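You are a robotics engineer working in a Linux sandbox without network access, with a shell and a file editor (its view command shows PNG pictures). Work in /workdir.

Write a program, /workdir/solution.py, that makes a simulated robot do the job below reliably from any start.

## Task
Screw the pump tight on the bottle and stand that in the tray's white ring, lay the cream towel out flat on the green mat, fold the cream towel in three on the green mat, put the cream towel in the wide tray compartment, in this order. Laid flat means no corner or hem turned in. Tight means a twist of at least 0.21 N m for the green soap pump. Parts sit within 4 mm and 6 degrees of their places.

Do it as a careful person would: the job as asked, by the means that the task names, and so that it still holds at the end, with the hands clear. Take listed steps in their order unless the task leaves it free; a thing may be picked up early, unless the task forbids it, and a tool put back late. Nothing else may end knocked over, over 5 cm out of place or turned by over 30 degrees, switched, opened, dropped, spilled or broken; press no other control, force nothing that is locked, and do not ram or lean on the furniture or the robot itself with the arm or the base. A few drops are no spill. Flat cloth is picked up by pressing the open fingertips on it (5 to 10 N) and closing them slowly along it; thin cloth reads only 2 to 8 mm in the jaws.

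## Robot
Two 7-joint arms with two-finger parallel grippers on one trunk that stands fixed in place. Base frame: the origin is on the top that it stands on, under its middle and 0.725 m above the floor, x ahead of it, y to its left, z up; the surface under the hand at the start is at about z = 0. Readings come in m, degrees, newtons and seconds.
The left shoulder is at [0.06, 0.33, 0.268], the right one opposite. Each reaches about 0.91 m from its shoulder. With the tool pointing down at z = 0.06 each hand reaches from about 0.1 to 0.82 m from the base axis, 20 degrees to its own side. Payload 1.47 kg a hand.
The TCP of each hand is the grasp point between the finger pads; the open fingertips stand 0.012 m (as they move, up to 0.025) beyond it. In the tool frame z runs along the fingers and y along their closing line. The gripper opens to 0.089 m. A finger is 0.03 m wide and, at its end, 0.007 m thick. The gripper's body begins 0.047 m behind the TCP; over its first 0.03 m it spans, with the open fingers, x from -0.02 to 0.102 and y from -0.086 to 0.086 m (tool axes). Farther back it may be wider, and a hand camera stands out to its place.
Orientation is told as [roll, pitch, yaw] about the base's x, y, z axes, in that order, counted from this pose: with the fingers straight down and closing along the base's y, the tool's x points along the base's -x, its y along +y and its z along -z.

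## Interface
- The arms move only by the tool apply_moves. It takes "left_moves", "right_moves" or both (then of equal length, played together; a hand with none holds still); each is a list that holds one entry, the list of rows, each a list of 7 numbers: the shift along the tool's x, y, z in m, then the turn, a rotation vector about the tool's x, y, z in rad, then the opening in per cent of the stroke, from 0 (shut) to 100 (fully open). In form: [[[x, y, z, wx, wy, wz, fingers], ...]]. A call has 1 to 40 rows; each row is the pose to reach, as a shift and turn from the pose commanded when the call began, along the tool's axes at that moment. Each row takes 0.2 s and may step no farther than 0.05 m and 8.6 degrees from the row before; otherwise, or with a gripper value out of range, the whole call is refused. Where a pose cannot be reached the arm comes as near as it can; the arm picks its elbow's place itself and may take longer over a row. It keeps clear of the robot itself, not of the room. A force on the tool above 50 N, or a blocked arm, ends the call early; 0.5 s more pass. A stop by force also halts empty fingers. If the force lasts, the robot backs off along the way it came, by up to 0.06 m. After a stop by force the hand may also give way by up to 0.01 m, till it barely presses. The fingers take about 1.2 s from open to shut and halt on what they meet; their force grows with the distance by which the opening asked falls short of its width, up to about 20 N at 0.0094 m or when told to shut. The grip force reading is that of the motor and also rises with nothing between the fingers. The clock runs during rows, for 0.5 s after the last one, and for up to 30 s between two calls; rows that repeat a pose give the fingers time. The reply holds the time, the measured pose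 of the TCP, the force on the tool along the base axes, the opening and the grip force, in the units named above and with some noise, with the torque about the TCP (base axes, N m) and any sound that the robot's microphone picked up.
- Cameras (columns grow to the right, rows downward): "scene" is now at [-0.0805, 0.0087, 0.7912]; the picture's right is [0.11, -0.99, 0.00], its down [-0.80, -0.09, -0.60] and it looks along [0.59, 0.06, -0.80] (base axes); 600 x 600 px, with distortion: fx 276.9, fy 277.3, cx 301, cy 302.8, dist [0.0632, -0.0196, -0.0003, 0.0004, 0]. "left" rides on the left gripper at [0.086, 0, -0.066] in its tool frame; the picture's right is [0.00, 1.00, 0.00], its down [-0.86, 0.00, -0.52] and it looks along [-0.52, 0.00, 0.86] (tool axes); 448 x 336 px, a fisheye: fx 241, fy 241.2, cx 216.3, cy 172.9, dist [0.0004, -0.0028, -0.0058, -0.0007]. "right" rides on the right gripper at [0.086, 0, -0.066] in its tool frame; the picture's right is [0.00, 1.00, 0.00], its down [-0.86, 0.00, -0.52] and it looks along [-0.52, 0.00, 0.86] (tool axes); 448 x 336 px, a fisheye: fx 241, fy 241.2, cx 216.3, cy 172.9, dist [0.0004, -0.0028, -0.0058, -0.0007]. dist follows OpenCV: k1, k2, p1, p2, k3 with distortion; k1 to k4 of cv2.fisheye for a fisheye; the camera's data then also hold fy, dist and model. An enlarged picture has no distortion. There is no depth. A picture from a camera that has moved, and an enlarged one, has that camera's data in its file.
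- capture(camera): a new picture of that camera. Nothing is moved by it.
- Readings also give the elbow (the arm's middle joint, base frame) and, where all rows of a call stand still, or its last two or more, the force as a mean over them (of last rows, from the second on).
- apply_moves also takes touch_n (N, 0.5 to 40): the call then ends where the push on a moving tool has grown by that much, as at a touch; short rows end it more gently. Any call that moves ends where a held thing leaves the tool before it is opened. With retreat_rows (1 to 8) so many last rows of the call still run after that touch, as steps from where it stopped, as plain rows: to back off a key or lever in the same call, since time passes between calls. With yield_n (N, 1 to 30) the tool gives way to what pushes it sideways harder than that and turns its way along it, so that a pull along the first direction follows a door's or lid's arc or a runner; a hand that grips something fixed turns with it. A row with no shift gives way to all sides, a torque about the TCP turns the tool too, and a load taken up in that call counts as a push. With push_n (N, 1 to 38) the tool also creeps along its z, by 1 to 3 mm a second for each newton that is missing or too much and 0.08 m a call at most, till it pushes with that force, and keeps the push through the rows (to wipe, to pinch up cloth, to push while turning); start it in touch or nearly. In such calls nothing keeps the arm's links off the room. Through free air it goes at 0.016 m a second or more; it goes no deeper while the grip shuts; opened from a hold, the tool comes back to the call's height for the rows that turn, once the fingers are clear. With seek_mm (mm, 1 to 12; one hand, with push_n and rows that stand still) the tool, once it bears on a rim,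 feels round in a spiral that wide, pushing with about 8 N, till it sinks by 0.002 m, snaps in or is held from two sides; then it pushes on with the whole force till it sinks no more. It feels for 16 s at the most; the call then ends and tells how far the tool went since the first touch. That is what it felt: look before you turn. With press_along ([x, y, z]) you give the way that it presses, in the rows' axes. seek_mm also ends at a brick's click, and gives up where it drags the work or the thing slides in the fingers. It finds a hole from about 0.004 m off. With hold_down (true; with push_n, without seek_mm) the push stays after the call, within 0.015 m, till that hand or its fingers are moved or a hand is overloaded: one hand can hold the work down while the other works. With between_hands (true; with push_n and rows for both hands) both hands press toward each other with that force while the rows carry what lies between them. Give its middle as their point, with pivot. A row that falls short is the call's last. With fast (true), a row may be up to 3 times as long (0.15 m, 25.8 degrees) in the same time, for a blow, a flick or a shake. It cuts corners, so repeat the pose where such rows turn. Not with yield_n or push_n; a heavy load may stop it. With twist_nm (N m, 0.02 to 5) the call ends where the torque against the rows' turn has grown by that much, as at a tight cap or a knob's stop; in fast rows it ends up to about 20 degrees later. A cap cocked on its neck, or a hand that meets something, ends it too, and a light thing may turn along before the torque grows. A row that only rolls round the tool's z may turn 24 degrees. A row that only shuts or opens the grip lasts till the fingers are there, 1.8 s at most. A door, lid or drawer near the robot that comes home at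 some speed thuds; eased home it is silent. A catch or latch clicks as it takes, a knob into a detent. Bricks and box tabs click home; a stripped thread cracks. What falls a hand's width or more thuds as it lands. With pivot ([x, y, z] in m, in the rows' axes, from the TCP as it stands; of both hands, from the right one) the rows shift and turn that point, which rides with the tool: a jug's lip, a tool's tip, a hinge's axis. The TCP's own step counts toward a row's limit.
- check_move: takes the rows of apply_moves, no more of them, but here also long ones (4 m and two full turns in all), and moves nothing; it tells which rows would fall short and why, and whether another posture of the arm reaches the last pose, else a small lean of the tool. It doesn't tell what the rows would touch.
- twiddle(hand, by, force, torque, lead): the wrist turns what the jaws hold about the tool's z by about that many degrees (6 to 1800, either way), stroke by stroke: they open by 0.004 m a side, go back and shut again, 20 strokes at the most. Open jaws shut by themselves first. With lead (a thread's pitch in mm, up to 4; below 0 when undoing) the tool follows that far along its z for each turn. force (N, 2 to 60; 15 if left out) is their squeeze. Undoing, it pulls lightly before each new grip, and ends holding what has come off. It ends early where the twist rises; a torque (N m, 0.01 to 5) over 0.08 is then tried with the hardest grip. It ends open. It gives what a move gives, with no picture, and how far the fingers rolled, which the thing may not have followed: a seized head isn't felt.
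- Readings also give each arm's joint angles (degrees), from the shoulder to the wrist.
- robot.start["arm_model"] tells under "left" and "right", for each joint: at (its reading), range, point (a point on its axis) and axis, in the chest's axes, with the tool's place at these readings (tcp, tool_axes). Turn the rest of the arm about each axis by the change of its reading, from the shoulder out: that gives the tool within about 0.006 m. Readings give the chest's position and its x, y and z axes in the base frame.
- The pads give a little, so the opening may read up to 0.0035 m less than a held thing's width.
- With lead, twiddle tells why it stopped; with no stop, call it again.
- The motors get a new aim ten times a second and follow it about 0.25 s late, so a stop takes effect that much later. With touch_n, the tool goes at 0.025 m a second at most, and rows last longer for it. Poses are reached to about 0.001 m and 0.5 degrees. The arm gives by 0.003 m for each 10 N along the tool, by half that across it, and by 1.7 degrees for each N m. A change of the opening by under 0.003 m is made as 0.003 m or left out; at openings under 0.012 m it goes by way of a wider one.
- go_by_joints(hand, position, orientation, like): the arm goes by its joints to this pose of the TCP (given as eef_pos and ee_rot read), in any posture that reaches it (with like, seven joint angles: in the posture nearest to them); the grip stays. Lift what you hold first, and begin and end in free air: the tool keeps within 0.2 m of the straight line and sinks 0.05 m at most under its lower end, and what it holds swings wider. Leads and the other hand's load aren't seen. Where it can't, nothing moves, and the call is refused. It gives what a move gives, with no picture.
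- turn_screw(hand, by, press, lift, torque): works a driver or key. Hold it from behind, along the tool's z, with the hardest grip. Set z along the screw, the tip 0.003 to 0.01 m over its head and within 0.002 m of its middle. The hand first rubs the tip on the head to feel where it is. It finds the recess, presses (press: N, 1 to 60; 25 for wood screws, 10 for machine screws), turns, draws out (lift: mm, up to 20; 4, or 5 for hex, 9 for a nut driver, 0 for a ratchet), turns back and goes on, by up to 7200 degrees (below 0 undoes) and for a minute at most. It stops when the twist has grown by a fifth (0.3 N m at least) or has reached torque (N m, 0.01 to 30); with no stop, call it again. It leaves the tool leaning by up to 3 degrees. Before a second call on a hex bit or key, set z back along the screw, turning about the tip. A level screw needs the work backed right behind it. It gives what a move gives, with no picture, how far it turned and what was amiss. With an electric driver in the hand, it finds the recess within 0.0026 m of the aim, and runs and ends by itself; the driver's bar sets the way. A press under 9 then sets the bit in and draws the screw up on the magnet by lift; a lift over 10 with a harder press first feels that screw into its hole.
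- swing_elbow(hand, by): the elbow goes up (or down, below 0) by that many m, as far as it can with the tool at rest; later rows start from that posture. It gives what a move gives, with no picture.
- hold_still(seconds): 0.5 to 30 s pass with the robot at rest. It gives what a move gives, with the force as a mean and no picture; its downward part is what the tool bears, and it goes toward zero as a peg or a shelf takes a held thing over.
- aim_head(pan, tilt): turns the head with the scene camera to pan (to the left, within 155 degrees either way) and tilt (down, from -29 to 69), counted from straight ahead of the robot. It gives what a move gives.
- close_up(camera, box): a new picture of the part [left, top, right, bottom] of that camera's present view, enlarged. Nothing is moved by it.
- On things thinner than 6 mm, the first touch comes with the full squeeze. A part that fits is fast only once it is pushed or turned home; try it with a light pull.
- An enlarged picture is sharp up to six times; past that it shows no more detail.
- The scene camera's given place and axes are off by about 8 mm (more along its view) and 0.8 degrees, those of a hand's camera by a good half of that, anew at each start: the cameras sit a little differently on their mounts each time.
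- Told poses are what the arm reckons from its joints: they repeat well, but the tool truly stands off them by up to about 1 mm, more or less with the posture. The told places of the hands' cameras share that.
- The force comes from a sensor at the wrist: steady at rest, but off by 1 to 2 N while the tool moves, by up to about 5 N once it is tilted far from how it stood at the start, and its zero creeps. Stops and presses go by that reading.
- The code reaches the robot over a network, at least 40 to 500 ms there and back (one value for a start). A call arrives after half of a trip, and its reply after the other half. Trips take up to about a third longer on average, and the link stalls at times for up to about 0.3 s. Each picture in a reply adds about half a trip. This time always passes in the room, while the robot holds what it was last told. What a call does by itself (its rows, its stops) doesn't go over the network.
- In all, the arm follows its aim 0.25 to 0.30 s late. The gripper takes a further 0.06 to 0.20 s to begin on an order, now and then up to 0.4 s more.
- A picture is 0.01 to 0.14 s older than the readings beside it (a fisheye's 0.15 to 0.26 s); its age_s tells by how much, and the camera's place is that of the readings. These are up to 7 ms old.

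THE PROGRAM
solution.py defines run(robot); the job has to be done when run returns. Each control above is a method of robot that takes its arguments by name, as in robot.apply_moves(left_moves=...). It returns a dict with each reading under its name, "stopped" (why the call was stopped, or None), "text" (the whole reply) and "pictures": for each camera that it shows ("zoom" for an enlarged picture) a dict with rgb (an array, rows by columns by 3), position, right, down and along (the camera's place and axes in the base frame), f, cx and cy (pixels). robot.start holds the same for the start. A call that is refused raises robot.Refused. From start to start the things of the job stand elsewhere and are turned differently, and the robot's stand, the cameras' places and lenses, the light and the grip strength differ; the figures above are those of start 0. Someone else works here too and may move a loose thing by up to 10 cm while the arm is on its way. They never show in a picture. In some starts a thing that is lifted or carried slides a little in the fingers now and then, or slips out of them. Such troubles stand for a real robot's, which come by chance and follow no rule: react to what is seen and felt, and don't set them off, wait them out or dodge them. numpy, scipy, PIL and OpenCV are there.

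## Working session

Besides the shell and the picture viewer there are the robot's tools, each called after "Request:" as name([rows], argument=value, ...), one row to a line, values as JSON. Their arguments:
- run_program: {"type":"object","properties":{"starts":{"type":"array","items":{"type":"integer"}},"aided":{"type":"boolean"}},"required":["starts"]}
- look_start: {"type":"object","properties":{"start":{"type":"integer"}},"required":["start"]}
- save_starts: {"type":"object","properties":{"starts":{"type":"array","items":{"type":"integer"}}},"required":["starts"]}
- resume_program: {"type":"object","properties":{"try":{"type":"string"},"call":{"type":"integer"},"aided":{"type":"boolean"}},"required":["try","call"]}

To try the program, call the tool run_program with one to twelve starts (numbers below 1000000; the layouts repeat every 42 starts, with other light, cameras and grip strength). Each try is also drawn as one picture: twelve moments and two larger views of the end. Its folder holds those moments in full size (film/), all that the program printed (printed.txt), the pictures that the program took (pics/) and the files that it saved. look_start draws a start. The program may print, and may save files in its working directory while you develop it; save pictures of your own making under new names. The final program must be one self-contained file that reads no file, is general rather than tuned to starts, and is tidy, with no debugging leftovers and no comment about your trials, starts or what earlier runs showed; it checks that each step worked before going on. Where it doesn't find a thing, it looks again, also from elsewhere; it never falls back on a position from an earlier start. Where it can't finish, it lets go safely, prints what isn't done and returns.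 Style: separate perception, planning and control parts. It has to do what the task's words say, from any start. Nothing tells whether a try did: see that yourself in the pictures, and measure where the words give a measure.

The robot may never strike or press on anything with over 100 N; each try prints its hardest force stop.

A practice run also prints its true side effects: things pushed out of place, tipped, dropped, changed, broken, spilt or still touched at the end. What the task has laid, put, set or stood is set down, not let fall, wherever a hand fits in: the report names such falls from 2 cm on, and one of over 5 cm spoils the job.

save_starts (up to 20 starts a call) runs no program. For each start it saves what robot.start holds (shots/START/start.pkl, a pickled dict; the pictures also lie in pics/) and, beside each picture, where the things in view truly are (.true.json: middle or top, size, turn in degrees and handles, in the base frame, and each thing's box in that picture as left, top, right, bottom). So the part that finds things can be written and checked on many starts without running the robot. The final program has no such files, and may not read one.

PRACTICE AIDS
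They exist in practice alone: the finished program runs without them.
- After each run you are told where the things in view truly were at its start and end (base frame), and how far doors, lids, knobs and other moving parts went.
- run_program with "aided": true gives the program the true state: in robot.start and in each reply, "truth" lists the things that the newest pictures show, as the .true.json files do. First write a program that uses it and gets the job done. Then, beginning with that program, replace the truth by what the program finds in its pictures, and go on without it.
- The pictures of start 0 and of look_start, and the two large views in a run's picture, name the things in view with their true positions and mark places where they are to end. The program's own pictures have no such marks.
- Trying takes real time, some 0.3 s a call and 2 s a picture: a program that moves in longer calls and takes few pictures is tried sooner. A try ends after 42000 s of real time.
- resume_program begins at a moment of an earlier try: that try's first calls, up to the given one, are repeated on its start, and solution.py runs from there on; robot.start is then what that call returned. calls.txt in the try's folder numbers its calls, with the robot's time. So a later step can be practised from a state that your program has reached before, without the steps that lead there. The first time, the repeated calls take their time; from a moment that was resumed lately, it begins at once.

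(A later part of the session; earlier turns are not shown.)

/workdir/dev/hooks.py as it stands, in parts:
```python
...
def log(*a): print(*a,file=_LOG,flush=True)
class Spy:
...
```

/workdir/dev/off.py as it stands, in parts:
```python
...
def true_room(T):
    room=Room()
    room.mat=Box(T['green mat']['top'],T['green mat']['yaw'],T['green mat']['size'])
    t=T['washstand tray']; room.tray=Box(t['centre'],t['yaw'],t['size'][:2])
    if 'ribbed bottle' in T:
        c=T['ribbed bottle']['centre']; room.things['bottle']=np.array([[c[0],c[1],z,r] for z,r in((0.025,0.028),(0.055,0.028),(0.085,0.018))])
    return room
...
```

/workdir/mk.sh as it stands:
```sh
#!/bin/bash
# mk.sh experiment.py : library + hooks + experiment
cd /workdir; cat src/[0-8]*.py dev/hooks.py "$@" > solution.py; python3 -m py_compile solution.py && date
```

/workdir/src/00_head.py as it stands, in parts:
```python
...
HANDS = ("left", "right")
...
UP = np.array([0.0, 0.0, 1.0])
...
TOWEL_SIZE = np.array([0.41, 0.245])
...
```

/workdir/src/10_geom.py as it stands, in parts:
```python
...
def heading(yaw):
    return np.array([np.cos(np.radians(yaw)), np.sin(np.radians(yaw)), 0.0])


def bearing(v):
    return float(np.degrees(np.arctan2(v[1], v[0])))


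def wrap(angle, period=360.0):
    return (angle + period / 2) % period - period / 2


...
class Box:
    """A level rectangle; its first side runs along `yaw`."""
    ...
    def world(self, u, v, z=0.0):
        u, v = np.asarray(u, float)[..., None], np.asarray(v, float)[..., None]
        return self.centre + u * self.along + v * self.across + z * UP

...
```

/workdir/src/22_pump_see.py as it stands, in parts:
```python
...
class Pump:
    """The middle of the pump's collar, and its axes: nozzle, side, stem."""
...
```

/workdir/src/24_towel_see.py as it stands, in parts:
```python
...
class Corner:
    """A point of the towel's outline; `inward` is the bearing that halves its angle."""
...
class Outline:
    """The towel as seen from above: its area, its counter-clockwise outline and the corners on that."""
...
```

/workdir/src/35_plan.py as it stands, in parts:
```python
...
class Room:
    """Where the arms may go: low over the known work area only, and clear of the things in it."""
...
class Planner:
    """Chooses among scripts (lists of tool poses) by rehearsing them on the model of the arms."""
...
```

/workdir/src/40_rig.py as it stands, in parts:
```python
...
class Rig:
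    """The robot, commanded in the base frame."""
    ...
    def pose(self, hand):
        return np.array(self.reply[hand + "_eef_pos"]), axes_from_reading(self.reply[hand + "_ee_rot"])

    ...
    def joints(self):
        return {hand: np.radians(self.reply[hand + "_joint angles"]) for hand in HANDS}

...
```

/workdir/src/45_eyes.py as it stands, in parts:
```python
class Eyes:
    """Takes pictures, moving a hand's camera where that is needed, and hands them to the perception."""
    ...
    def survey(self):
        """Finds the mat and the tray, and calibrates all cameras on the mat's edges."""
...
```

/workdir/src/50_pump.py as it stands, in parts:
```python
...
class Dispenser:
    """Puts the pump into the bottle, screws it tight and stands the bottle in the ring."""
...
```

```bash
cd /workdir; cat src/60_towel.py dev/hooks.py dev/off.py dev/e7.py dev/e8.py; cat /tmp/t5.py
```

```text
# ---------------------------------------------------------------- the job: the towel

HANG_HEIGHT = 0.52
LONG_SPAN = TOWEL_SIZE[0] - 0.035


class Cloth:
    """The hands' skills with the towel."""

    def __init__(self, rig, planner, eyes):
        self.rig, self.planner, self.eyes, self.room = rig, planner, eyes, planner.room
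        self.site = choose_site(self.room)
        self.holds = {}

    def pinch(self, hand, pinch):
        """Pinches the cloth from the hover pose; False if the jaws close on nothing."""
        rig = self.rig
        rig.move(hand, pinch.pose(0.045), grip=percent(PINCH_OPENING), step=0.03)
        rig.move(hand, pinch.pose(0.008), step=0.01, touch_n=3)
        down = (rig.pose(hand)[1].T @ -UP).tolist()
        rig.set_fingers([hand], percent(PINCH_OPENING), 60, 40, 20, 0, push_n=8, press_along=down)
        rig.shift(hand, UP * 0.012, step=0.012)
        if rig.gap(hand) < 0.0015:
            self.let_go([hand])
            return False
        self.holds[hand] = pinch
        return True

    def let_go(self, hands):
        rig = self.rig
        rig.set_fingers(hands, 25, 50, 70)
        rig.follow({hand: [(rig.pose(hand)[0] + UP * 0.09, rig.pose(hand)[1])] for hand in hands}, step=0.03)
        for hand in hands:
            self.holds.pop(hand, None)

    def trail_scripts(self, hand, pinch):
        """Lifts the towel by one point and draws it down again, so that its lowest corner lies out on the mat."""
        aside = self.site.along * SIDE[hand]
        tail, outlet = self.site.centre - aside * 0.07, bearing(-aside)
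        way = [tail + UP * HANG_HEIGHT, tail + aside * 0.08 + UP * 0.44, tail + aside * 0.25 + UP * 0.31]
        return [([pinch.held(point, outlet + slack, leans(hand, point)[k]) for point in way], abs(slack) / 120 + 0.1 * k)
                for slack in (0, -60, 60, -120, 120) for k in range(3)]

    def take_one(self, corner):
        """Pinches a corner with the hand that suits and trails the towel; gives that hand."""
        rig, best = self.rig, []
        for hand in HANDS:
            ways = [(pinch, pinch.approach() + [pinch.pose(0.2)] + script, pinch.cost + cost)
                    for pinch in corner_pinches(self.room, corner) for script, cost in self.trail_scripts(hand, pinch)]
            plans = self.planner.one(hand, [w[1] for w in ways], rig.joints(), [w[2] for w in ways]) if ways else []
            if plans:
                best.append((plans[0].merit, hand, plans, ways))
        if not best:
            return None
        _, hand, plans, ways = max(best, key=lambda b: b[0])
        plan = rig.begin(hand, plans)
        self.eyes.confirm(hand, corner)
        if not self.pinch(hand, ways[plan.index][0]):
            return None
        rig.move(hand, *plan.poses[2:4], step=0.03, rest=8)
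        rig.move(hand, *plan.poses[4:], step=0.02)
        return hand

    def lay_scripts(self, hand, pinch, span, drop, sense):
        """Holds the towel up by two points `span` apart and lays it down, drawing it along `sense` times x."""
        site = self.site
        aside, onward = site.along * SIDE[hand], -site.across * sense
        end = site.centre + aside * span / 2 + onward * (drop / 2 - 0.018)
        start = end - onward * (drop + 0.02)
        outlet = bearing(-aside - onward * (0.9 if drop > 0.22 else 0.3))
        middle = site.centre + aside * 0.15 + UP * (drop + 0.09)
        way = [middle, middle + aside * (span / 2 - 0.15), start + UP * (drop + 0.04), start + onward * 0.07 + UP * (drop - 0.02),
               end - onward * 0.04 + UP * (LAY_HEIGHT + 0.015), end + UP * LAY_HEIGHT]
        return [([pinch.held(point, outlet + slack, leans(hand, point)[k]) for point in way], abs(slack) / 40 + 0.2 * k)
                for slack in (0, -30, 30, -70, 70) for k in range(3)]

    def plan_two(self, corners, span, drop, sense):
        """Plans pinching the given corners, with what the other hand already holds, and laying the towel down."""
        rig, ways = self.rig, {}
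        for hand in HANDS:
            if hand in corners:
                starts = [(p, p.approach() + [p.pose(0.07)], p.cost) for p in corner_pinches(self.room, corners[hand])]
            else:
                starts = [(self.holds[hand], [rig.pose(hand)] * 3, 0.0)]
            ways[hand] = [(pinch, start + script, cost + extra) for pinch, start, cost in starts
                          for script, extra in self.lay_scripts(hand, pinch, span, drop, sense)]
            if not ways[hand]:
                return None
        plans = self.planner.both({h: [w[1] for w in ways[h]] for h in HANDS}, rig.joints(),
                                  {h: [w[2] for w in ways[h]] for h in HANDS}, [h for h in HANDS if h not in corners])
        for hand in plans or ():
            plans[hand].pinch = ways[hand][plans[hand].index][0]
        return plans

    def stretch(self, limit):
        """Draws the hands apart until the cloth is taut; gives the distance between them."""
        rig = self.rig
        (left, left_axes), (right, right_axes) = rig.pose("left"), rig.pose("right")
        more = unit(left - right) * (limit - np.linalg.norm(left - right)) / 2
        rig.follow({"left": [(left + more, left_axes)], "right": [(right - more, right_axes)]}, step=0.004, touch_n=3)
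        return float(np.linalg.norm(rig.pose("left")[0] - rig.pose("right")[0]))

    def take_two(self, corners, span, drop, senses):
        """Pinches the corners, stretches the towel between the hands and lays it down; gives the span felt."""
        rig = self.rig
        options = [(plans, cost) for sense, cost in senses for plans in [self.plan_two(corners, span, drop, sense)] if plans]
        if not options:
            return None
        plans = max(options, key=lambda option: option[0]["left"].merit - option[1])[0]
        for hand in corners:
            rig.begin(hand, [plans[hand]])
            self.eyes.confirm(hand, corners[hand])
        for hand in corners:
            if not self.pinch(hand, plans[hand].pinch):
                return None
        rig.follow({hand: plans[hand].poses[2:4] for hand in HANDS}, step=0.03)
        felt = self.stretch(span + 0.05)
        self.eyes.note("stretched", felt)
        wider = {hand: self.site.along * SIDE[hand] * (felt - 0.012 - span) / 2 for hand in HANDS}
        way = {hand: [(p + wider[hand], r) for p, r in plans[hand].poses[4:]] for hand in HANDS}
        rig.follow({hand: way[hand][:2] for hand in HANDS}, step=0.025, rest=6)
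        self.eyes.note("hanging", felt)
        rig.follow({hand: way[hand][2:] for hand in HANDS}, step=0.018)
        return felt


import pickle as _pk, time as _tm, traceback as _tb
np.set_printoptions(precision=4,suppress=True,linewidth=200)
_LOG=open('log.txt','w')
def log(*a): print(*a,file=_LOG,flush=True)
class Spy:
    def __init__(s,r):
        s._r=r; s.start=r.start; s.Refused=r.Refused; s.n=0; s.t0=_tm.time(); s.truth={}; s.last=r.start; s.keep=[]; s._note(r.start)
    def _note(s,r):
        for t in r.get('truth',[]): s.truth[t['name']]=t
    def __getattr__(s,name):
        f=getattr(s._r,name)
        def call(**k):
            s.n+=1
            try: r=f(**k)
            except s.Refused as e:
                log(f'#{s.n} {name} REFUSED {str(e)[:250]}'); raise
            s._note(r)
            if name in('capture','close_up'):
                pic=r['pictures'][k['camera'] if name=='capture' else 'zoom']
                cv2.imwrite(f'p{s.n:03d}.png',pic['rgb'][:,:,::-1])
                _pk.dump(dict(pic=pic,camera=k['camera'],truth=dict(s.truth),reply={a:b for a,b in s.last.items() if a not in('pictures','text')}),open(f'p{s.n:03d}.pkl','wb'))
                log(f'#{s.n} {name} {k}')
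            elif 'clock' in r:
                s.last=r
                hs=[h for h in HANDS if h+'_moves' in k or k.get('hand')==h] or HANDS
                o={a:b for a,b in k.items() if not a.endswith('_moves') and a not in('position','orientation','like','hand')}
                ex=[x[:170] for x in r['text'].split('\n') if not x.startswith(('left_','right_','clock','chest','head')) and 'joints allow' not in x]
                for h in hs:
                    log(f"#{s.n} {name[:5]} {o or ''} t={r['clock']}/{_tm.time()-s.t0:.0f} {h[0]} p={r[h+'_eef_pos']} r={r[h+'_ee_rot']} F={r[h+'_force']} T={r[h+'_wrist_torque']} g={r[h+'_finger_gap']}/{r[h+'_grasp_force']}".replace(', ',','))
                if ex: log('      >>',ex)
            else: log(f'#{s.n} {name}',r['text'][:250])
            return r
        return call
def tw(spy):
    t=spy.truth.get('cream towel')
    if t: log('   towel',t['own_corners'],t['lies_open'],t['top_z'])
    return t
def tp(spy):
    for n in('green soap pump','ribbed bottle'):
        t=spy.truth.get(n)
        if t: log('   ',n,t['centre'],'yaw',t['yaw'],'tilt',t['tilt'],{k:v for k,v in t.items() if k not in('name','centre','yaw','tilt','size','foot_top_z','box')})
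def true_room(spy):
    room=Room(); T=spy.truth
    room.mat=Box(T['green mat']['top'],T['green mat']['yaw'],T['green mat']['size'])
    t=T['washstand tray']; room.tray=Box(t['centre'],t['yaw'],t['size'][:2])
    if 'ribbed bottle' in T:
        c=T['ribbed bottle']['centre']; room.things['bottle']=np.array([[c[0],c[1],z,r] for z,r in((0.025,0.028),(0.055,0.028),(0.085,0.018))])
    return room
# offline helper: loads the library
import glob,pickle,json,sys
src=''.join(open(f).read() for f in sorted(glob.glob('/workdir/src/[0-8]*.py')))
exec(compile(src,'lib','exec'),globals())
np.set_printoptions(precision=4,suppress=True,linewidth=200)
def load(s):
    st=pickle.load(open(f'/workdir/shots/{s}/start.pkl','rb')); T={}
    for f in sorted(glob.glob(f'/workdir/shots/{s}/pics/*.true.json')):
        d=json.load(open(f))
        for t in (d if isinstance(d,list) else d.get('things',d.get('truth',[]))): T[t['name']]=t
    return st,T
def true_room(T):
    room=Room()
    room.mat=Box(T['green mat']['top'],T['green mat']['yaw'],T['green mat']['size'])
    t=T['washstand tray']; room.tray=Box(t['centre'],t['yaw'],t['size'][:2])
    if 'ribbed bottle' in T:
        c=T['ribbed bottle']['centre']; room.things['bottle']=np.array([[c[0],c[1],z,r] for z,r in((0.025,0.028),(0.055,0.028),(0.085,0.018))])
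    return room
def why(arm,room,q):
    b=arm.balls(q); radii, elbow, wrist, hand = BALL_RADII, FIRST_ELBOW_BALL, FIRST_WRIST_BALL, FIRST_HAND_BALL
    return dict(wrist_base=ball_gaps(b[:, wrist:], radii[wrist:], b[:, :elbow], radii[:elbow]),
      hand_fore=ball_gaps(b[:, hand:], radii[hand:], b[:, elbow:wrist + 2], radii[elbow:wrist + 2]) + 0.01,
      pole=ball_gaps(b[:, 4:], radii[4:], POLE_BALLS[:, :3], POLE_BALLS[:, 3]),room=room.gap(b),joints=arm.room_in_joints(q))
def loadpic(f,fix=True):
    d=pickle.load(open(f,'rb')); p=Picture(d['pic']); p=Picture(d['pic'],colour_cast([p])); T=d['truth']
    if fix:
        room=true_room(T); mat,err=calibrate([(d['camera'],p.axes,p)],room.mat); p=corrected(p,p.axes,err[d['camera']])
        ch=turn(UP,room.mat.yaw-mat.yaw); p=p.carried(ch,room.mat.centre-ch@mat.centre)
    return p,T
def draw_outline(o,scale=0.6):
    im=np.clip(o.view.colours*1.4,0,255).astype(np.uint8)[:,:,::-1].copy()
    f=lambda P:tuple(int(round(v)) for v in((np.asarray(P)[:2]-o.view.origin[:2])/o.view.cell)[::-1])
    im[o.unseen]=im[o.unseen]//2+np.array([100,0,0],np.uint8)
    for q in o.points[::2]: cv2.circle(im,f(q),0,(0,255,255),-1)
    for c in o.corners: cv2.line(im,f(c.point),f(c.point+heading(c.inward)*0.025),(0,0,255),2)
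    for _,a,b in o.long_sides()[:1]: cv2.line(im,f(a.point),f(b.point),(0,255,0),1)
    im=im[::-1,::-1].copy(); n=len(im)
    for c in o.corners:
        x,y=f(c.point); cv2.putText(im,f'{c.fault:.1f}',(n-x,n-y),0,0.6,(255,255,255),2)
    return im
def loadc(f):
    d=pickle.load(open(f,'rb')); return Picture(d['pic'],d['cast']),d
class Corner:
    def __init__(s,point,inward): s.point,s.inward=at_height(point,0),inward
class TruthEyes:
    def __init__(s,spy,rig): s.spy,s.rig=spy,rig
    def C(s): return np.array(s.spy.truth['cream towel']['own_corners'])
    def confirm(s,hand,corner): s.rig.picture(hand); log('   corner',corner.point,corner.inward)
    def note(s,what,v=None,pic=False):
        log('NOTE',what,v); tw(s.spy)
        if pic or what=='hanging': s.rig.picture('scene',s.site.centre+UP*0.05,0.36)
def bis(C,i,j,k): return bearing(unit(at_height(C[j]-C[i],0))+unit(at_height(C[k]-C[i],0)))
def run(robot):
    spy=Spy(robot); room=true_room(spy); pl=Planner(robot.start,room); rig=Rig(spy,pl); eyes=TruthEyes(spy,rig)
    try:
        cl=Cloth(rig,pl,eyes); site=eyes.site=cl.site; log('site',site.centre,site.yaw)
        rig.rest('left'); rig.rest('right'); eyes.note('start',pic=True)
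        C=eyes.C(); d=turn(UP,-45)@unit(at_height(C[3]-C[2],0))
        hand=cl.take_one(Corner(C[2],bearing(d))); eyes.note('trailed',hand,True); o=OTHER[hand]
        C=eyes.C(); senses=[(1,0),(-1,0)]
        felt=cl.take_two({o:Corner(C[0],bearing(C[2]-C[0]))},0.42,0.2,senses); eyes.note('M',felt)
        cl.let_go([o]); rig.rest(o); eyes.note('M free',pic=True)
        C=eyes.C()
        felt=cl.take_two({o:Corner(C[1],bis(C,1,0,2))},LONG_SPAN,0.24,senses); eyes.note('laid',felt)
        cl.let_go(HANDS); rig.rest('left'); rig.rest('right'); eyes.note('free',pic=True)
    except Exception: log(_tb.format_exc()); print('EXC')
class P_: pass
def true_pump(spy):
    T=spy.truth; P=T['green soap pump']; p=P_(); c=np.array(P['centre']); h=np.array(T['green soap pump head']['centre'])
    if P['tilt']<30: p.axis=UP; p.nozzle=bearing(h-c)
    else:
        a=heading(P['yaw']+90); p.axis=a*np.sign(a@(h-c))
    p.collar=c+0.034*p.axis; return p
def survey(spy,rig,eyes):
    eyes.survey(); tr=true_room(spy); room=eyes.room
    d=lambda x,y:f'{1000*(x.centre-y.centre)[0]:5.1f} {1000*(x.centre-y.centre)[1]:5.1f} {wrap(x.yaw-y.yaw,180):5.1f}'
    log('SURVEY mat',d(room.mat,tr.mat),'tray',d(room.tray,tr.tray)); log('errors',eyes.errors); room.things.update(tr.things)
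    _pk.dump(dict(errors=eyes.errors,casts=eyes.casts),open('cal.pkl','wb'))
    real=eyes.picture
    def picture(*a,**k):
        p=real(*a,**k); _pk.dump(dict(pic=p.data,cast=p.cast,camera=a[0],truth=dict(spy.truth),pose={h:rig.pose(h) for h in HANDS},joints=rig.joints()),open(f'c{spy.n:03d}.pkl','wb')); return p
    eyes.picture=picture
    def note(what,v=None): log('NOTE',what,v); (tp if eyes.stage=='pump' else tw)(spy)
    eyes.note=note
def exp_pump(spy,rig,eyes,var):
    eyes.stage='pump'; D=Dispenser(rig,eyes); T=spy.truth; pump=true_pump(spy); B=at_height(T['ribbed bottle']['centre'],0)
    t=T['washstand tray']; ring=Box(t['centre'],t['yaw'],[1,1]).world(-0.09,-0.07)
    hand='right' if pump.collar[1]<0.03 else 'left'; o=OTHER[hand]
    eyes.visit(hand,eyes.room.tray.centre,0.36); eyes.picture(hand)
    eyes.visit(hand,ring,0.22); eyes.picture(hand,ring,0.07)
    eyes.visit(hand,B,0.26); eyes.picture(hand,B+UP*0.04,0.07)
    plan=rig.begin(hand,D.pick_plans(hand,pump)); rig.wait(0.5); eyes.picture(hand,pump.collar,0.06)
    pump=true_pump(spy); g,R=D.pick_plans(hand,pump)[0].poses[1]
    rig.move(hand,(g+UP*0.04,R),grip=55); rig.move(hand,(g,R),step=0.015)
    rig.set_fingers([hand],0); held=Held(rig.pose(hand),pump.collar,pump.axis); held.point[1]=0
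    rig.move(hand,(g+UP*0.17,R))
    plan=rig.begin(hand,D.insertion_plans(hand,held,B)); rig.wait(0.5); R=plan.poses[0][1]
    p,Rm=rig.pose(hand); eyes.picture(hand,p+Rm@(held.point+held.axis*0.015),0.04); eyes.picture(hand,B+UP*0.05,0.07); eyes.note('before insertion')
    B=at_height(T['ribbed bottle']['centre'],0)
    place=lambda off,z:held.upright(B+off+UP*z,R)
    rig.move(hand,place(0,0.205),place(0,0.115),step=0.02); eyes.note('above')
    eyes.note('felt',D.feel_in(hand,place,0.110,0.1025,0.0017))
    rig.set_fingers([hand],50,70); rig.move(hand,*plan.poses[3:]); eyes.note('released')
    pump=true_pump(spy)
    plan=rig.begin(hand,D.screw_plans(hand,pump.collar,pump.nozzle)); rig.set_fingers([hand],100,100); eyes.picture(hand,pump.collar,0.07)
    rig.move(hand,plan.poses[1],step=0.025); D.run_down(hand)
    plans=D.handover_plans(hand); log('handover',plans[hand].poses[1][0],plans[o].index*15,plans[hand].merit)
    rig.begin(o,[plans[o]]); rig.move(hand,*plans[hand].poses[:2],step=0.02,rest=2); eyes.note('lifted'); eyes.picture(hand,rig.pose(hand)[0]-UP*0.05,0.07); eyes.picture(o)
    rig.move(o,plans[o].poses[2],step=0.02); rig.set_fingers([o],70,62,0); rig.wait(0.5); eyes.note('held')
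    t0=rig.torque(hand)[2]
    went=D.roll(hand,150,5,twist_nm=0.1); rig.wait(0.5); eyes.note('snug',(went,rig.torque(hand)[2]-t0))
    for k in range(14):
        went=D.roll(hand,4,2); rig.wait(0.5); log('TWIST',round(went,1),rig.torque(hand)[2]-t0,rig.torque(o)[2],T['green soap pump']['yaw'],T['ribbed bottle']['yaw'])
        if abs(rig.torque(hand)[2]-t0)>var: break
    rig.set_fingers([o],100); rig.move(o,plans[o].poses[0],step=0.03); rig.rest(o); eyes.note('tight')
    p,R=rig.pose(hand); rig.move(hand,(at_height(ring,0.16)+R[:,0]*0.05,R),step=0.025,rest=2); eyes.picture(hand); eyes.picture(hand,ring+UP*0.04,0.08)
    B=np.array(T['ribbed bottle']['centre']); eyes.note('over ring')
    rig.move(hand,(at_height(p,0)*0+at_height(ring,0.135),R),step=0.02); rig.move(hand,(at_height(ring,0.1),R),step=0.003,touch_n=2.5); eyes.note('down')
    rig.set_fingers([hand],100); rig.shift(hand,UP*0.12,rest=2); eyes.picture(hand,ring+UP*0.05,0.08)
def run(robot):
    spy=Spy(robot); pl=Planner(robot.start,Room()); rig=Rig(spy,pl); eyes=Eyes(rig)
    x=tuple(spy.truth['washstand tray']['centre'][:2])
    V={(0.563,-0.204):0.3,(0.544,-0.109):0.45,(0.227,0.002):0.7,(0.382,-0.501):0.3,(0.34,-0.32):0.35}
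    var=V[min(V,key=lambda k:np.hypot(k[0]-x[0],k[1]-x[1]))]
    try: survey(spy,rig,eyes); exp_pump(spy,rig,eyes,var)
    except Exception: log(_tb.format_exc()); print('EXC')
exec(open('/workdir/dev/off.py').read()); exec(open('/tmp/p1.py').read().split("if __name__")[0].split("import time")[1])
import time
for s in map(int,sys.argv[1:]):
    st,T=load(s); room=true_room(T); pl=Planner(st,room); pump=tpump(T); foot=at_height(T['ribbed bottle']['centre'],0.005); room.things['bottle']=bottle_balls(foot); ring=room.tray.world(*RING_IN_TRAY,0.005)
    now={h:REST_POSTURE for h in HANDS}; out=[]; t0=time.time(); ways=pick_ways(pump); best=None
    for h in HANDS:
        pk=pl.one(h,[pick_script(pump,*w[:2]) for w in ways],now,[w[2] for w in ways])
        if not pk: out.append(h[0]+' nopick'); continue
        held=Held(pk[0].poses[2],pump); sc,co=insertion_scripts(held,foot); ins=pl.one(h,sc,now,co,ignore=['bottle'])
        out.append(f'{h[0]} pick{pk[0].index} {pk[0].merit:.1f} ins '+(f'{ins[0].index} {ins[0].merit:.1f}' if ins else 'NONE'))
        if ins and (best is None or pk[0].merit+ins[0].merit>best[0]): best=(pk[0].merit+ins[0].merit,h,held,ins[0])
    if best:
        _,h,held,ins=best; room.things.clear(); arm=pl.arms[h]
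        q=ins.joints[np.argmin(np.linalg.norm(arm.forward(ins.joints)[0]-ins.poses[3][0],axis=1))]
        t1=time.time(); pp=plan_handover(pl,h,held,ins.poses[3],{h:q,OTHER[h]:REST_POSTURE}); t1=time.time()-t1
        if pp:
            pm=held.pump(pp[h].poses[1]); scr=pl.one(h,screw_scripts(pm),{k:pp[k].joints[-1] for k in HANDS})[0]; h2=Held(scr.poses[1],pm)
            rr=[pl.one(h,[[scr.poses[k]]+x for x in ring_scripts(h2,ring)],{h:scr.joints[j],OTHER[h]:REST_POSTURE},from_here=True) for k,j in((1,2),(3,-1))]
            out.append(f'=> {h[0]} spot {pm.collar.round(2)} turn{pp[h].index} way{pp[OTHER[h]].index*15} {pp[h].merit:.1f} screw {scr.merit:.1f} ring {[len(r) for r in rr]} ({t1:.0f}s)')
        else: out.append('NO HANDOVER')
    print(s,' | '.join(out),flush=True)
```

```bash
cd /workdir; cat /tmp/p1.py | head -30; cat > dev/wrap.py <<'EOF'
import warnings; warnings.filterwarnings('ignore',message='Gimbal')
def instrument(spy,rig,eyes):
    real=eyes.picture
    def picture(*a,**k):
        p=real(*a,**k); _pk.dump(dict(pic=p.data,cast=p.cast,camera=a[0],truth=dict(spy.truth),pose={h:rig.pose(h) for h in HANDS},joints=rig.joints()),open(f'c{spy.n:03d}.pkl','wb')); return p
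    eyes.picture=picture
def show(v):
    if isinstance(v,Pump): return f'Pump(c={v.collar},stem={v.stem},noz={bearing(v.nozzle):.0f},m={v.match:.2f})'
    if isinstance(v,Box): return f'Box({v.centre[:2]},{v.yaw:.1f},{v.size})'
    if isinstance(v,Corner): return f'Corner({v.point[:2]},in={v.inward:.0f},ang={v.angle:.0f},f={v.fault:.1f})'
    if isinstance(v,Outline): return f'Outline(area={v.area/TOWEL_SIZE.prod():.2f},{[show(c) for c in v.corners]})'
    if isinstance(v,(tuple,list)): return '('+','.join(show(x) for x in v[:6])+')'
    if isinstance(v,dict): return '{'+','.join(f'{k}:{show(x)}' for k,x in v.items())+'}'
    if isinstance(v,np.ndarray): return str(v) if v.size<5 else '[..]'
    if isinstance(v,float): return f'{v:.4g}'
    return str(v)[:60] if isinstance(v,(int,str,bool,type(None))) else '.'
def trace(obj,names,after=None):
    for name in names.split():
        def wrap_(f,name=name):
            def g(*a,**k):
                log('ENTER',name,show(a))
                try: r=f(*a,**k)
                except Failure as e: log('RAISE',name,repr(e)); raise
                log('LEAVE',name,show(r))
                if after: after()
                return r
            return g
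        if isinstance(obj,dict): obj[name]=wrap_(obj[name])
        else: setattr(obj,name,wrap_(getattr(obj,name)))
def true_pump(spy):
    T=spy.truth; P=T.get('green soap pump'); H=T.get('green soap pump head')
    if not P: return
    c=np.array(P['centre'])
    if P['tilt']<30: a=UP
    else:
        a=heading(P['yaw']+90); a=a*np.sign(a@((np.array(H['centre'])-c) if H else heading(T['washstand tray']['yaw'])))
    B=T.get('ribbed bottle',{})
    log('    TRUE collar',c+0.034*a,'stem',a,'tilt',P['tilt'],'yaw',P['yaw'],'| bottle',B.get('centre'),B.get('tilt'),B.get('yaw'))
def surveyed(spy,eyes):
    if 'green mat' not in spy.truth or 'washstand tray' not in spy.truth: return
    tr=true_room(spy); room=eyes.room
    d=lambda x,y:f'{1000*(x.centre-y.centre)[0]:5.1f} {1000*(x.centre-y.centre)[1]:5.1f} {wrap(x.yaw-y.yaw,180):5.1f}'
    log('SURVEY mat',d(room.mat,tr.mat),'tray',d(room.tray,tr.tray),'true ring',tr.tray.world(*RING_IN_TRAY))
def dump_state(eyes):
    room=eyes.room; b=lambda x:(x.centre.tolist(),x.yaw,x.size.tolist())
    log('STATE',repr(dict(errors={k:v.tolist() for k,v in eyes.errors.items()},casts={k:np.asarray(v).tolist() for k,v in eyes.casts.items()},mat=b(room.mat),tray=b(room.tray),things={k:v.tolist() for k,v in room.things.items()})))
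EOF
cat > dev/e10.py <<'EOF'
def run(robot):
    spy=Spy(robot); pl=Planner(robot.start,Room()); rig=Rig(spy,pl); eyes=Eyes(rig)
    try:
        eyes.survey(); surveyed(spy,eyes); dump_state(eyes); instrument(spy,rig,eyes)
        D=Dispenser(rig,eyes)
        trace(D,'find_ring find_bottle pick check_hold press insert hand_over take_from_above twist tighten stand_in_ring leave_in_ring',lambda:true_pump(spy))
        trace(globals(),'fit_pump find_circles')
        D.run(); surveyed(spy,eyes); print('pump done',rig.reply['clock'])
    except Exception as e: log(_tb.format_exc()); print('EXC',repr(e))
EOF
./mk.sh dev/wrap.py dev/e10.py
```

```text
exec(open('/workdir/dev/off.py').read())
import time
def tpump(T):
    P=T['green soap pump']; c=np.array(P['centre']); h=np.array(T['green soap pump head']['centre'])
    if P['tilt']<30: a=UP
    else: a=heading(P['yaw']+90); a=a*np.sign(a@(h-c))
    n=h-c; n=unit(n-a*(n@a)); return Pump(c+0.034*a,np.column_stack([n,np.cross(a,n),a]))
def draw(p,pump):
    im=np.clip(p.rgb*1.3,0,255).astype(np.uint8)[:,:,::-1].copy()
    for part in PUMP_PARTS: cv2.polylines(im,[cv2.convexHull(np.round(p.project(pump.collar+part@pump.axes.T)*16).astype(np.int32))],True,(0,0,255),1,shift=4)
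    return cv2.resize(im,(336,336))
if __name__=='__main__':
  ims=[]
  for s in (0,1,2,11,29):
    fs=sorted(glob.glob(f'runs/012_start{s}/c[0-9]*.pkl')); row=[]
    p,d=loadc(fs[0]); T=d['truth']; t=T['washstand tray']; tray=Box(t['centre'],t['yaw'],TRAY_SIZE); B=np.array(T['ribbed bottle']['centre'])
    t0=time.time(); r,sr=find_circle(p,at_height(tray.centre,RING_HEIGHT),0.22,RING_CIRCLE); n,sn=find_circle(p,at_height(tray.centre,0.096),0.25,NECK_CIRCLE)
    print(s,'overview ring',tray.local(r),round(sr,2),'neck',(n-B)[:2]*1000,round(sn,2),[ (g-tpump(T).collar).round(3) for g in green_spots(p,tray.centre,0.35)],round(time.time()-t0,1))
    p,d=loadc(fs[1]); r,sr=find_circle(p,r,0.02,RING_CIRCLE); p,d=loadc(fs[2]); n,sn=find_circle(p,n,0.02,NECK_CIRCLE)
    print('   close ring',tray.local(r),round(sr,2),'neck',(n-B)[:2]*1000,round(sn,2))
    for k in (3,4,6):
        if k>=len(fs): row.append(row[-1]*0); continue
        p,d=loadc(fs[k]); tp=tpump(d['truth']); V=PumpView(p); t0=time.time()
        if k==4: f=V.fit(tp.moved(np.array([0,0.002,0.001,2,0,0])),(0.001,0.004,0.003,5,0.5,10))
        else: f=V.find(green_spots(p,tp.collar,0.1)[0],0.005,False)
        print('   ',k,(tp.axes.T@(f.collar-tp.collar)*1000).round(1),Rotation.from_matrix(tp.axes.T@f.axes).as_rotvec(degrees=True).round(1),round(f.match,2),round(time.time()-t0,1)); row.append(draw(p,f))
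    ims.append(np.vstack(row))
  cv2.imwrite('v/a.png',np.hstack(ims))
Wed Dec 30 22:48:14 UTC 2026
```

Request:
run_program(starts=[0,1,2,11,12,29], aided=true)

```text
start 0: the program ran to its end; ended at 138 s after 101 calls; force stops 0; side effects: wash bottle/cap is still touched; picture: runs/017_start0/film.png
truly, at the start (base frame, m): washstand tray middle [0.563, -0.204, 0.01], turned 77.0 degrees; ribbed bottle middle [0.5, -0.164, 0.051], turned 77.0 degrees; green soap pump middle [0.625, -0.195, 0.02], turned -6.0 degrees; cream towel middle [0.355, 0.223, 0.018], its own corners [[0.265, 0.15, 0.007], [0.408, 0.131, 0.003], [0.484, 0.124, 0.003], [0.272, 0.19, 0.058]], 32% lying open; green mat top [0.385, 0.12, 0.0], turned -90.0 degrees; wide tray compartment top [0.571, -0.17, 0.005], turned 77.0 degrees; green soap pump head middle [0.638, -0.132, 0.018], slid to -0.0 (shut 0.0, open 0.009); blank module middle [0.285, 0.392, 0.016], turned -87.0 degrees; blue barred rocker middle [0.375, 0.433, 0.021], turned -90.0 degrees; red switch module middle [0.285, 0.448, 0.018], turned -92.0 degrees; red barred rocker middle [0.375, 0.485, 0.021], turned -90.0 degrees
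truly, at the end (base frame, m): washstand tray middle [0.563, -0.204, 0.01], turned 77.0 degrees; ribbed bottle middle [0.5, -0.164, 0.051], turned 77.0 degrees; green soap pump middle [0.501, -0.252, 0.214], turned 9.0 degrees; cream towel middle [0.355, 0.223, 0.018], its own corners [[0.265, 0.15, 0.007], [0.408, 0.131, 0.003], [0.484, 0.124, 0.003], [0.272, 0.19, 0.058]], 32% lying open; green mat top [0.385, 0.12, 0.0], turned -90.0 degrees; wide tray compartment top [0.571, -0.17, 0.005], turned 77.0 degrees; green soap pump head middle [0.507, -0.199, 0.25], slid to -0.0 (shut 0.0, open 0.009); blue barred rocker middle [0.375, 0.433, 0.021], turned -90.0 degrees; blank module middle [0.285, 0.392, 0.016], turned -87.0 degrees; red switch module middle [0.285, 0.448, 0.018], turned -92.0 degrees; red barred rocker middle [0.375, 0.485, 0.021], turned -90.0 degrees; rocker board middle [0.375, 0.485, 0.011], turned -90.0 degrees; yellow switch module middle [0.287, 0.504, 0.018], turned -86.0 degrees; yellow barred rocker middle [0.375, 0.537, 0.021], turned -90.0 degrees; socket guard middle [0.21, 0.47, 0.011], turned -105.0 degrees
truly, parts that move: green soap pump head slides from 0 (shut) to 9 (open) mm: -0 at the start, -0 to -0 on the way, -0 at the end
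EXC Failure('the pump does not go into the bottle')

start 1: the program ran to its end; ended at 207 s after 125 calls; force stops 0; side effects: none; picture: runs/017_start1/film.png
truly, at the start (base frame, m): washstand tray middle [0.544, -0.109, 0.01], turned -104.0 degrees; ribbed bottle middle [0.606, -0.15, 0.051], turned -104.0 degrees; green soap pump middle [0.482, -0.118, 0.02], turned 173.0 degrees; cream towel middle [0.158, -0.064, 0.019], its own corners [[0.213, -0.169, 0.007], [0.239, -0.072, 0.007], [0.27, 0.057, 0.006], [0.172, -0.147, 0.052]], 31% lying open; green mat top [0.18, -0.015, 0.0], turned 0.0 degrees; wide tray compartment top [0.536, -0.143, 0.005], turned -104.0 degrees; green soap pump head middle [0.468, -0.18, 0.018], slid to -0.0 (shut 0.0, open 0.009)
truly, at the end (base frame, m): washstand tray middle [0.544, -0.109, 0.01], turned -104.0 degrees; ribbed bottle middle [0.498, -0.002, 0.051], turned -75.0 degrees; green soap pump middle [0.498, -0.002, 0.059], turned 128.0 degrees; cream towel middle [0.158, -0.064, 0.019], its own corners [[0.213, -0.169, 0.007], [0.239, -0.072, 0.007], [0.27, 0.057, 0.006], [0.172, -0.147, 0.052]], 31% lying open; green mat top [0.18, -0.015, 0.0], turned 0.0 degrees; wide tray compartment top [0.536, -0.143, 0.005], turned -104.0 degrees; green soap pump head middle [0.498, 0.004, 0.123], slid to -0.0 (shut 0.0, open 0.009)
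truly, parts that move: green soap pump head slides from 0 (shut) to 9 (open) mm: -0 at the start, -0 to -0 on the way, -0 at the end
pump done 207.3

start 2: the program ran to its end; ended at 143 s after 101 calls; force stops 0; side effects: wash bottle/cap is still touched; picture: runs/017_start2/film.png
truly, at the start (base frame, m): washstand tray middle [0.34, -0.32, 0.01], turned -10.0 degrees; ribbed bottle middle [0.378, -0.256, 0.051], turned -10.0 degrees; green soap pump middle [0.352, -0.382, 0.02], turned -94.0 degrees; cream towel middle [0.335, 0.081, 0.019], its own corners [[0.229, 0.029, 0.005], [0.329, -0.005, 0.005], [0.463, -0.025, 0.004], [0.25, 0.072, 0.056]], 32% lying open; green mat top [0.385, 0.02, 0.0], turned -90.0 degrees; wide tray compartment top [0.375, -0.327, 0.005], turned -10.0 degrees; green soap pump head middle [0.416, -0.392, 0.018], slid to -0.0 (shut 0.0, open 0.009); blank module middle [0.285, 0.292, 0.016], turned -87.0 degrees; blue barred rocker middle [0.375, 0.333, 0.021], turned -90.0 degrees; red switch module middle [0.285, 0.348, 0.018], turned -92.0 degrees; red barred rocker middle [0.375, 0.385, 0.021], turned -90.0 degrees; rocker board middle [0.375, 0.385, 0.011], turned -90.0 degrees
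truly, at the end (base frame, m): washstand tray middle [0.34, -0.32, 0.01], turned -10.0 degrees; ribbed bottle middle [0.376, -0.26, 0.051], turned -11.0 degrees; green soap pump middle [0.379, -0.257, 0.218], turned 64.0 degrees; cream towel middle [0.335, 0.081, 0.019], its own corners [[0.229, 0.029, 0.005], [0.329, -0.005, 0.005], [0.463, -0.025, 0.004], [0.25, 0.072, 0.056]], 32% lying open; green mat top [0.385, 0.02, 0.0], turned -90.0 degrees; wide tray compartment top [0.375, -0.327, 0.005], turned -10.0 degrees; green soap pump head middle [0.38, -0.256, 0.282], slid to -0.0 (shut 0.0, open 0.009); blue barred rocker middle [0.375, 0.333, 0.021], turned -90.0 degrees; red barred rocker middle [0.375, 0.385, 0.021], turned -90.0 degrees; red switch module middle [0.285, 0.348, 0.018], turned -92.0 degrees; blank module middle [0.285, 0.292, 0.016], turned -87.0 degrees; yellow barred rocker middle [0.375, 0.437, 0.021], turned -90.0 degrees; yellow switch module middle [0.287, 0.404, 0.018], turned -86.0 degrees; rocker board middle [0.375, 0.385, 0.011], turned -90.0 degrees; blue switch module middle [0.286, 0.46, 0.018], turned -93.0 degrees; socket guard middle [0.21, 0.37, 0.011], turned -105.0 degrees
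truly, parts that move: green soap pump head slides from 0 (shut) to 9 (open) mm: -0 at the start, -0 to -0 on the way, -0 at the end
EXC Failure('the pump does not go into the bottle')

start 11: the program ran to its end; ended at 125 s after 87 calls; force stops 0; side effects: wash bottle/cap is still touched; picture: runs/017_start11/film.png
truly, at the start (base frame, m): washstand tray middle [0.227, 0.002, 0.01], turned 171.0 degrees; ribbed bottle middle [0.191, -0.063, 0.051], turned 171.0 degrees; green soap pump middle [0.214, 0.063, 0.02], turned 88.0 degrees; cream towel middle [0.595, 0.026, 0.019], its own corners [[0.595, 0.136, 0.006], [0.522, 0.061, 0.005], [0.444, -0.04, 0.005], [0.62, 0.104, 0.055]], 31% lying open; green mat top [0.52, 0.015, 0.0], turned -180.0 degrees; wide tray compartment top [0.193, 0.008, 0.005], turned 171.0 degrees; green soap pump head middle [0.15, 0.072, 0.018], slid to -0.0 (shut 0.0, open 0.009); blank module middle [0.792, 0.115, 0.016], turned -177.0 degrees
truly, at the end (base frame, m): washstand tray middle [0.227, 0.002, 0.01], turned 171.0 degrees; ribbed bottle middle [0.191, -0.064, 0.051], turned 171.0 degrees; green soap pump middle [0.197, -0.062, 0.219], turned 140.0 degrees; cream towel middle [0.595, 0.026, 0.019], its own corners [[0.595, 0.136, 0.006], [0.522, 0.061, 0.005], [0.444, -0.04, 0.005], [0.62, 0.104, 0.055]], 31% lying open; green mat top [0.52, 0.015, 0.0], turned -180.0 degrees; wide tray compartment top [0.193, 0.008, 0.005], turned 171.0 degrees; green soap pump head middle [0.188, -0.056, 0.282], slid to -0.0 (shut 0.0, open 0.009)
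truly, parts that move: green soap pump head slides from 0 (shut) to 9 (open) mm: -0 at the start, -0 to -0 on the way, -0 at the end
EXC Failure('the pump does not go into the bottle')

start 12: the program ran to its end; ended at 240 s after 171 calls; force stops 3, the hardest at 58 N; side effects: none; picture: runs/017_start12/film.png
truly, at the start (base frame, m): washstand tray middle [0.294, -0.342, 0.01], turned -169.0 degrees; ribbed bottle middle [0.283, -0.415, 0.051], turned -169.0 degrees; green soap pump middle [0.261, -0.289, 0.02], turned 107.0 degrees; cream towel middle [0.369, 0.046, 0.019], its own corners [[0.257, 0.046, 0.005], [0.332, -0.028, 0.005], [0.445, -0.096, 0.006], [0.288, 0.073, 0.059]], 30% lying open; green mat top [0.335, -0.03, 0.0], turned -90.0 degrees; wide tray compartment top [0.26, -0.348, 0.005], turned -169.0 degrees
truly, at the end (base frame, m): washstand tray middle [0.294, -0.342, 0.01], turned -169.0 degrees; ribbed bottle middle [0.283, -0.415, 0.051], turned -169.0 degrees; green soap pump middle [0.261, -0.289, 0.02], turned 107.0 degrees; cream towel middle [0.369, 0.046, 0.019], its own corners [[0.257, 0.046, 0.005], [0.332, -0.028, 0.005], [0.445, -0.096, 0.006], [0.288, 0.073, 0.059]], 30% lying open; green mat top [0.335, -0.03, 0.0], turned -90.0 degrees; wide tray compartment top [0.26, -0.348, 0.005], turned -169.0 degrees; green soap pump head middle [0.198, -0.302, 0.018], slid to -0.0 (shut 0.0, open 0.009)
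truly, parts that move: green soap pump head slides from 0 (shut) to 9 (open) mm: -0 at the start, -0 to -0 on the way, -0 at the end
trying the pump again: a pose was out of reach
trying the pump again: a pose was out of reach
trying the pump again: a pose was out of reach
trying the pump again: a pose was out of reach
trying the pump again: a pose was out of reach
trying the pump again: a pose was out of reach
EXC Failure('the pump could not be screwed on and stood in the ring')

start 29: the program ran to its end; ended at 116 s after 81 calls; force stops 0; side effects: wash bottle/cap is still touched; picture: runs/017_start29/film.png
truly, at the start (base frame, m): washstand tray middle [0.382, -0.501, 0.01], turned 178.0 degrees; ribbed bottle middle [0.354, -0.57, 0.051], turned 178.0 degrees; green soap pump middle [0.361, -0.442, 0.02], turned 94.0 degrees; cream towel middle [0.431, -0.162, 0.019], its own corners [[0.325, -0.198, 0.007], [0.415, -0.258, 0.023], [0.544, -0.283, 0.005], [0.348, -0.164, 0.059]], 32% lying open; green mat top [0.385, -0.18, 0.0], turned -90.0 degrees; wide tray compartment top [0.347, -0.499, 0.005], turned 178.0 degrees; blank module middle [0.285, 0.092, 0.016], turned -87.0 degrees; blue barred rocker middle [0.375, 0.133, 0.021], turned -90.0 degrees; red switch module middle [0.285, 0.148, 0.018], turned -92.0 degrees; red barred rocker middle [0.375, 0.185, 0.021], turned -90.0 degrees; rocker board middle [0.375, 0.185, 0.011], turned -90.0 degrees; yellow switch module middle [0.287, 0.204, 0.018], turned -86.0 degrees; yellow barred rocker middle [0.375, 0.237, 0.021], turned -90.0 degrees; socket guard middle [0.21, 0.17, 0.011], turned -105.0 degrees
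truly, at the end (base frame, m): washstand tray middle [0.382, -0.501, 0.01], turned 178.0 degrees; ribbed bottle middle [0.354, -0.57, 0.051], turned 177.0 degrees; green soap pump middle [0.353, -0.562, 0.223], turned -159.0 degrees; cream towel middle [0.431, -0.162, 0.019], its own corners [[0.325, -0.198, 0.007], [0.415, -0.258, 0.023], [0.544, -0.283, 0.005], [0.348, -0.164, 0.059]], 32% lying open; green mat top [0.385, -0.18, 0.0], turned -90.0 degrees; wide tray compartment top [0.347, -0.499, 0.005], turned 178.0 degrees; green soap pump head middle [0.347, -0.564, 0.287], slid to -0.0 (shut 0.0, open 0.009); switch plate leaflet middle [0.579, 0.4, 0.133], turned -90.0 degrees; yellow barred rocker middle [0.375, 0.237, 0.021], turned -90.0 degrees; blue switch module middle [0.286, 0.26, 0.018], turned -93.0 degrees; red barred rocker middle [0.375, 0.185, 0.021], turned -90.0 degrees; yellow switch module middle [0.287, 0.204, 0.018], turned -86.0 degrees; rocker board middle [0.375, 0.185, 0.011], turned -90.0 degrees; socket module middle [0.207, 0.248, 0.016], turned -86.0 degrees; plate cover middle [0.35, 0.535, 0.032], turned -90.0 degrees; blue barred rocker middle [0.375, 0.133, 0.021], turned -90.0 degrees
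truly, parts that move: green soap pump head slides from 0 (shut) to 9 (open) mm: -0 at the start, -0 to -0 on the way, -0 at the end
EXC Failure('the pump does not go into the bottle')
```

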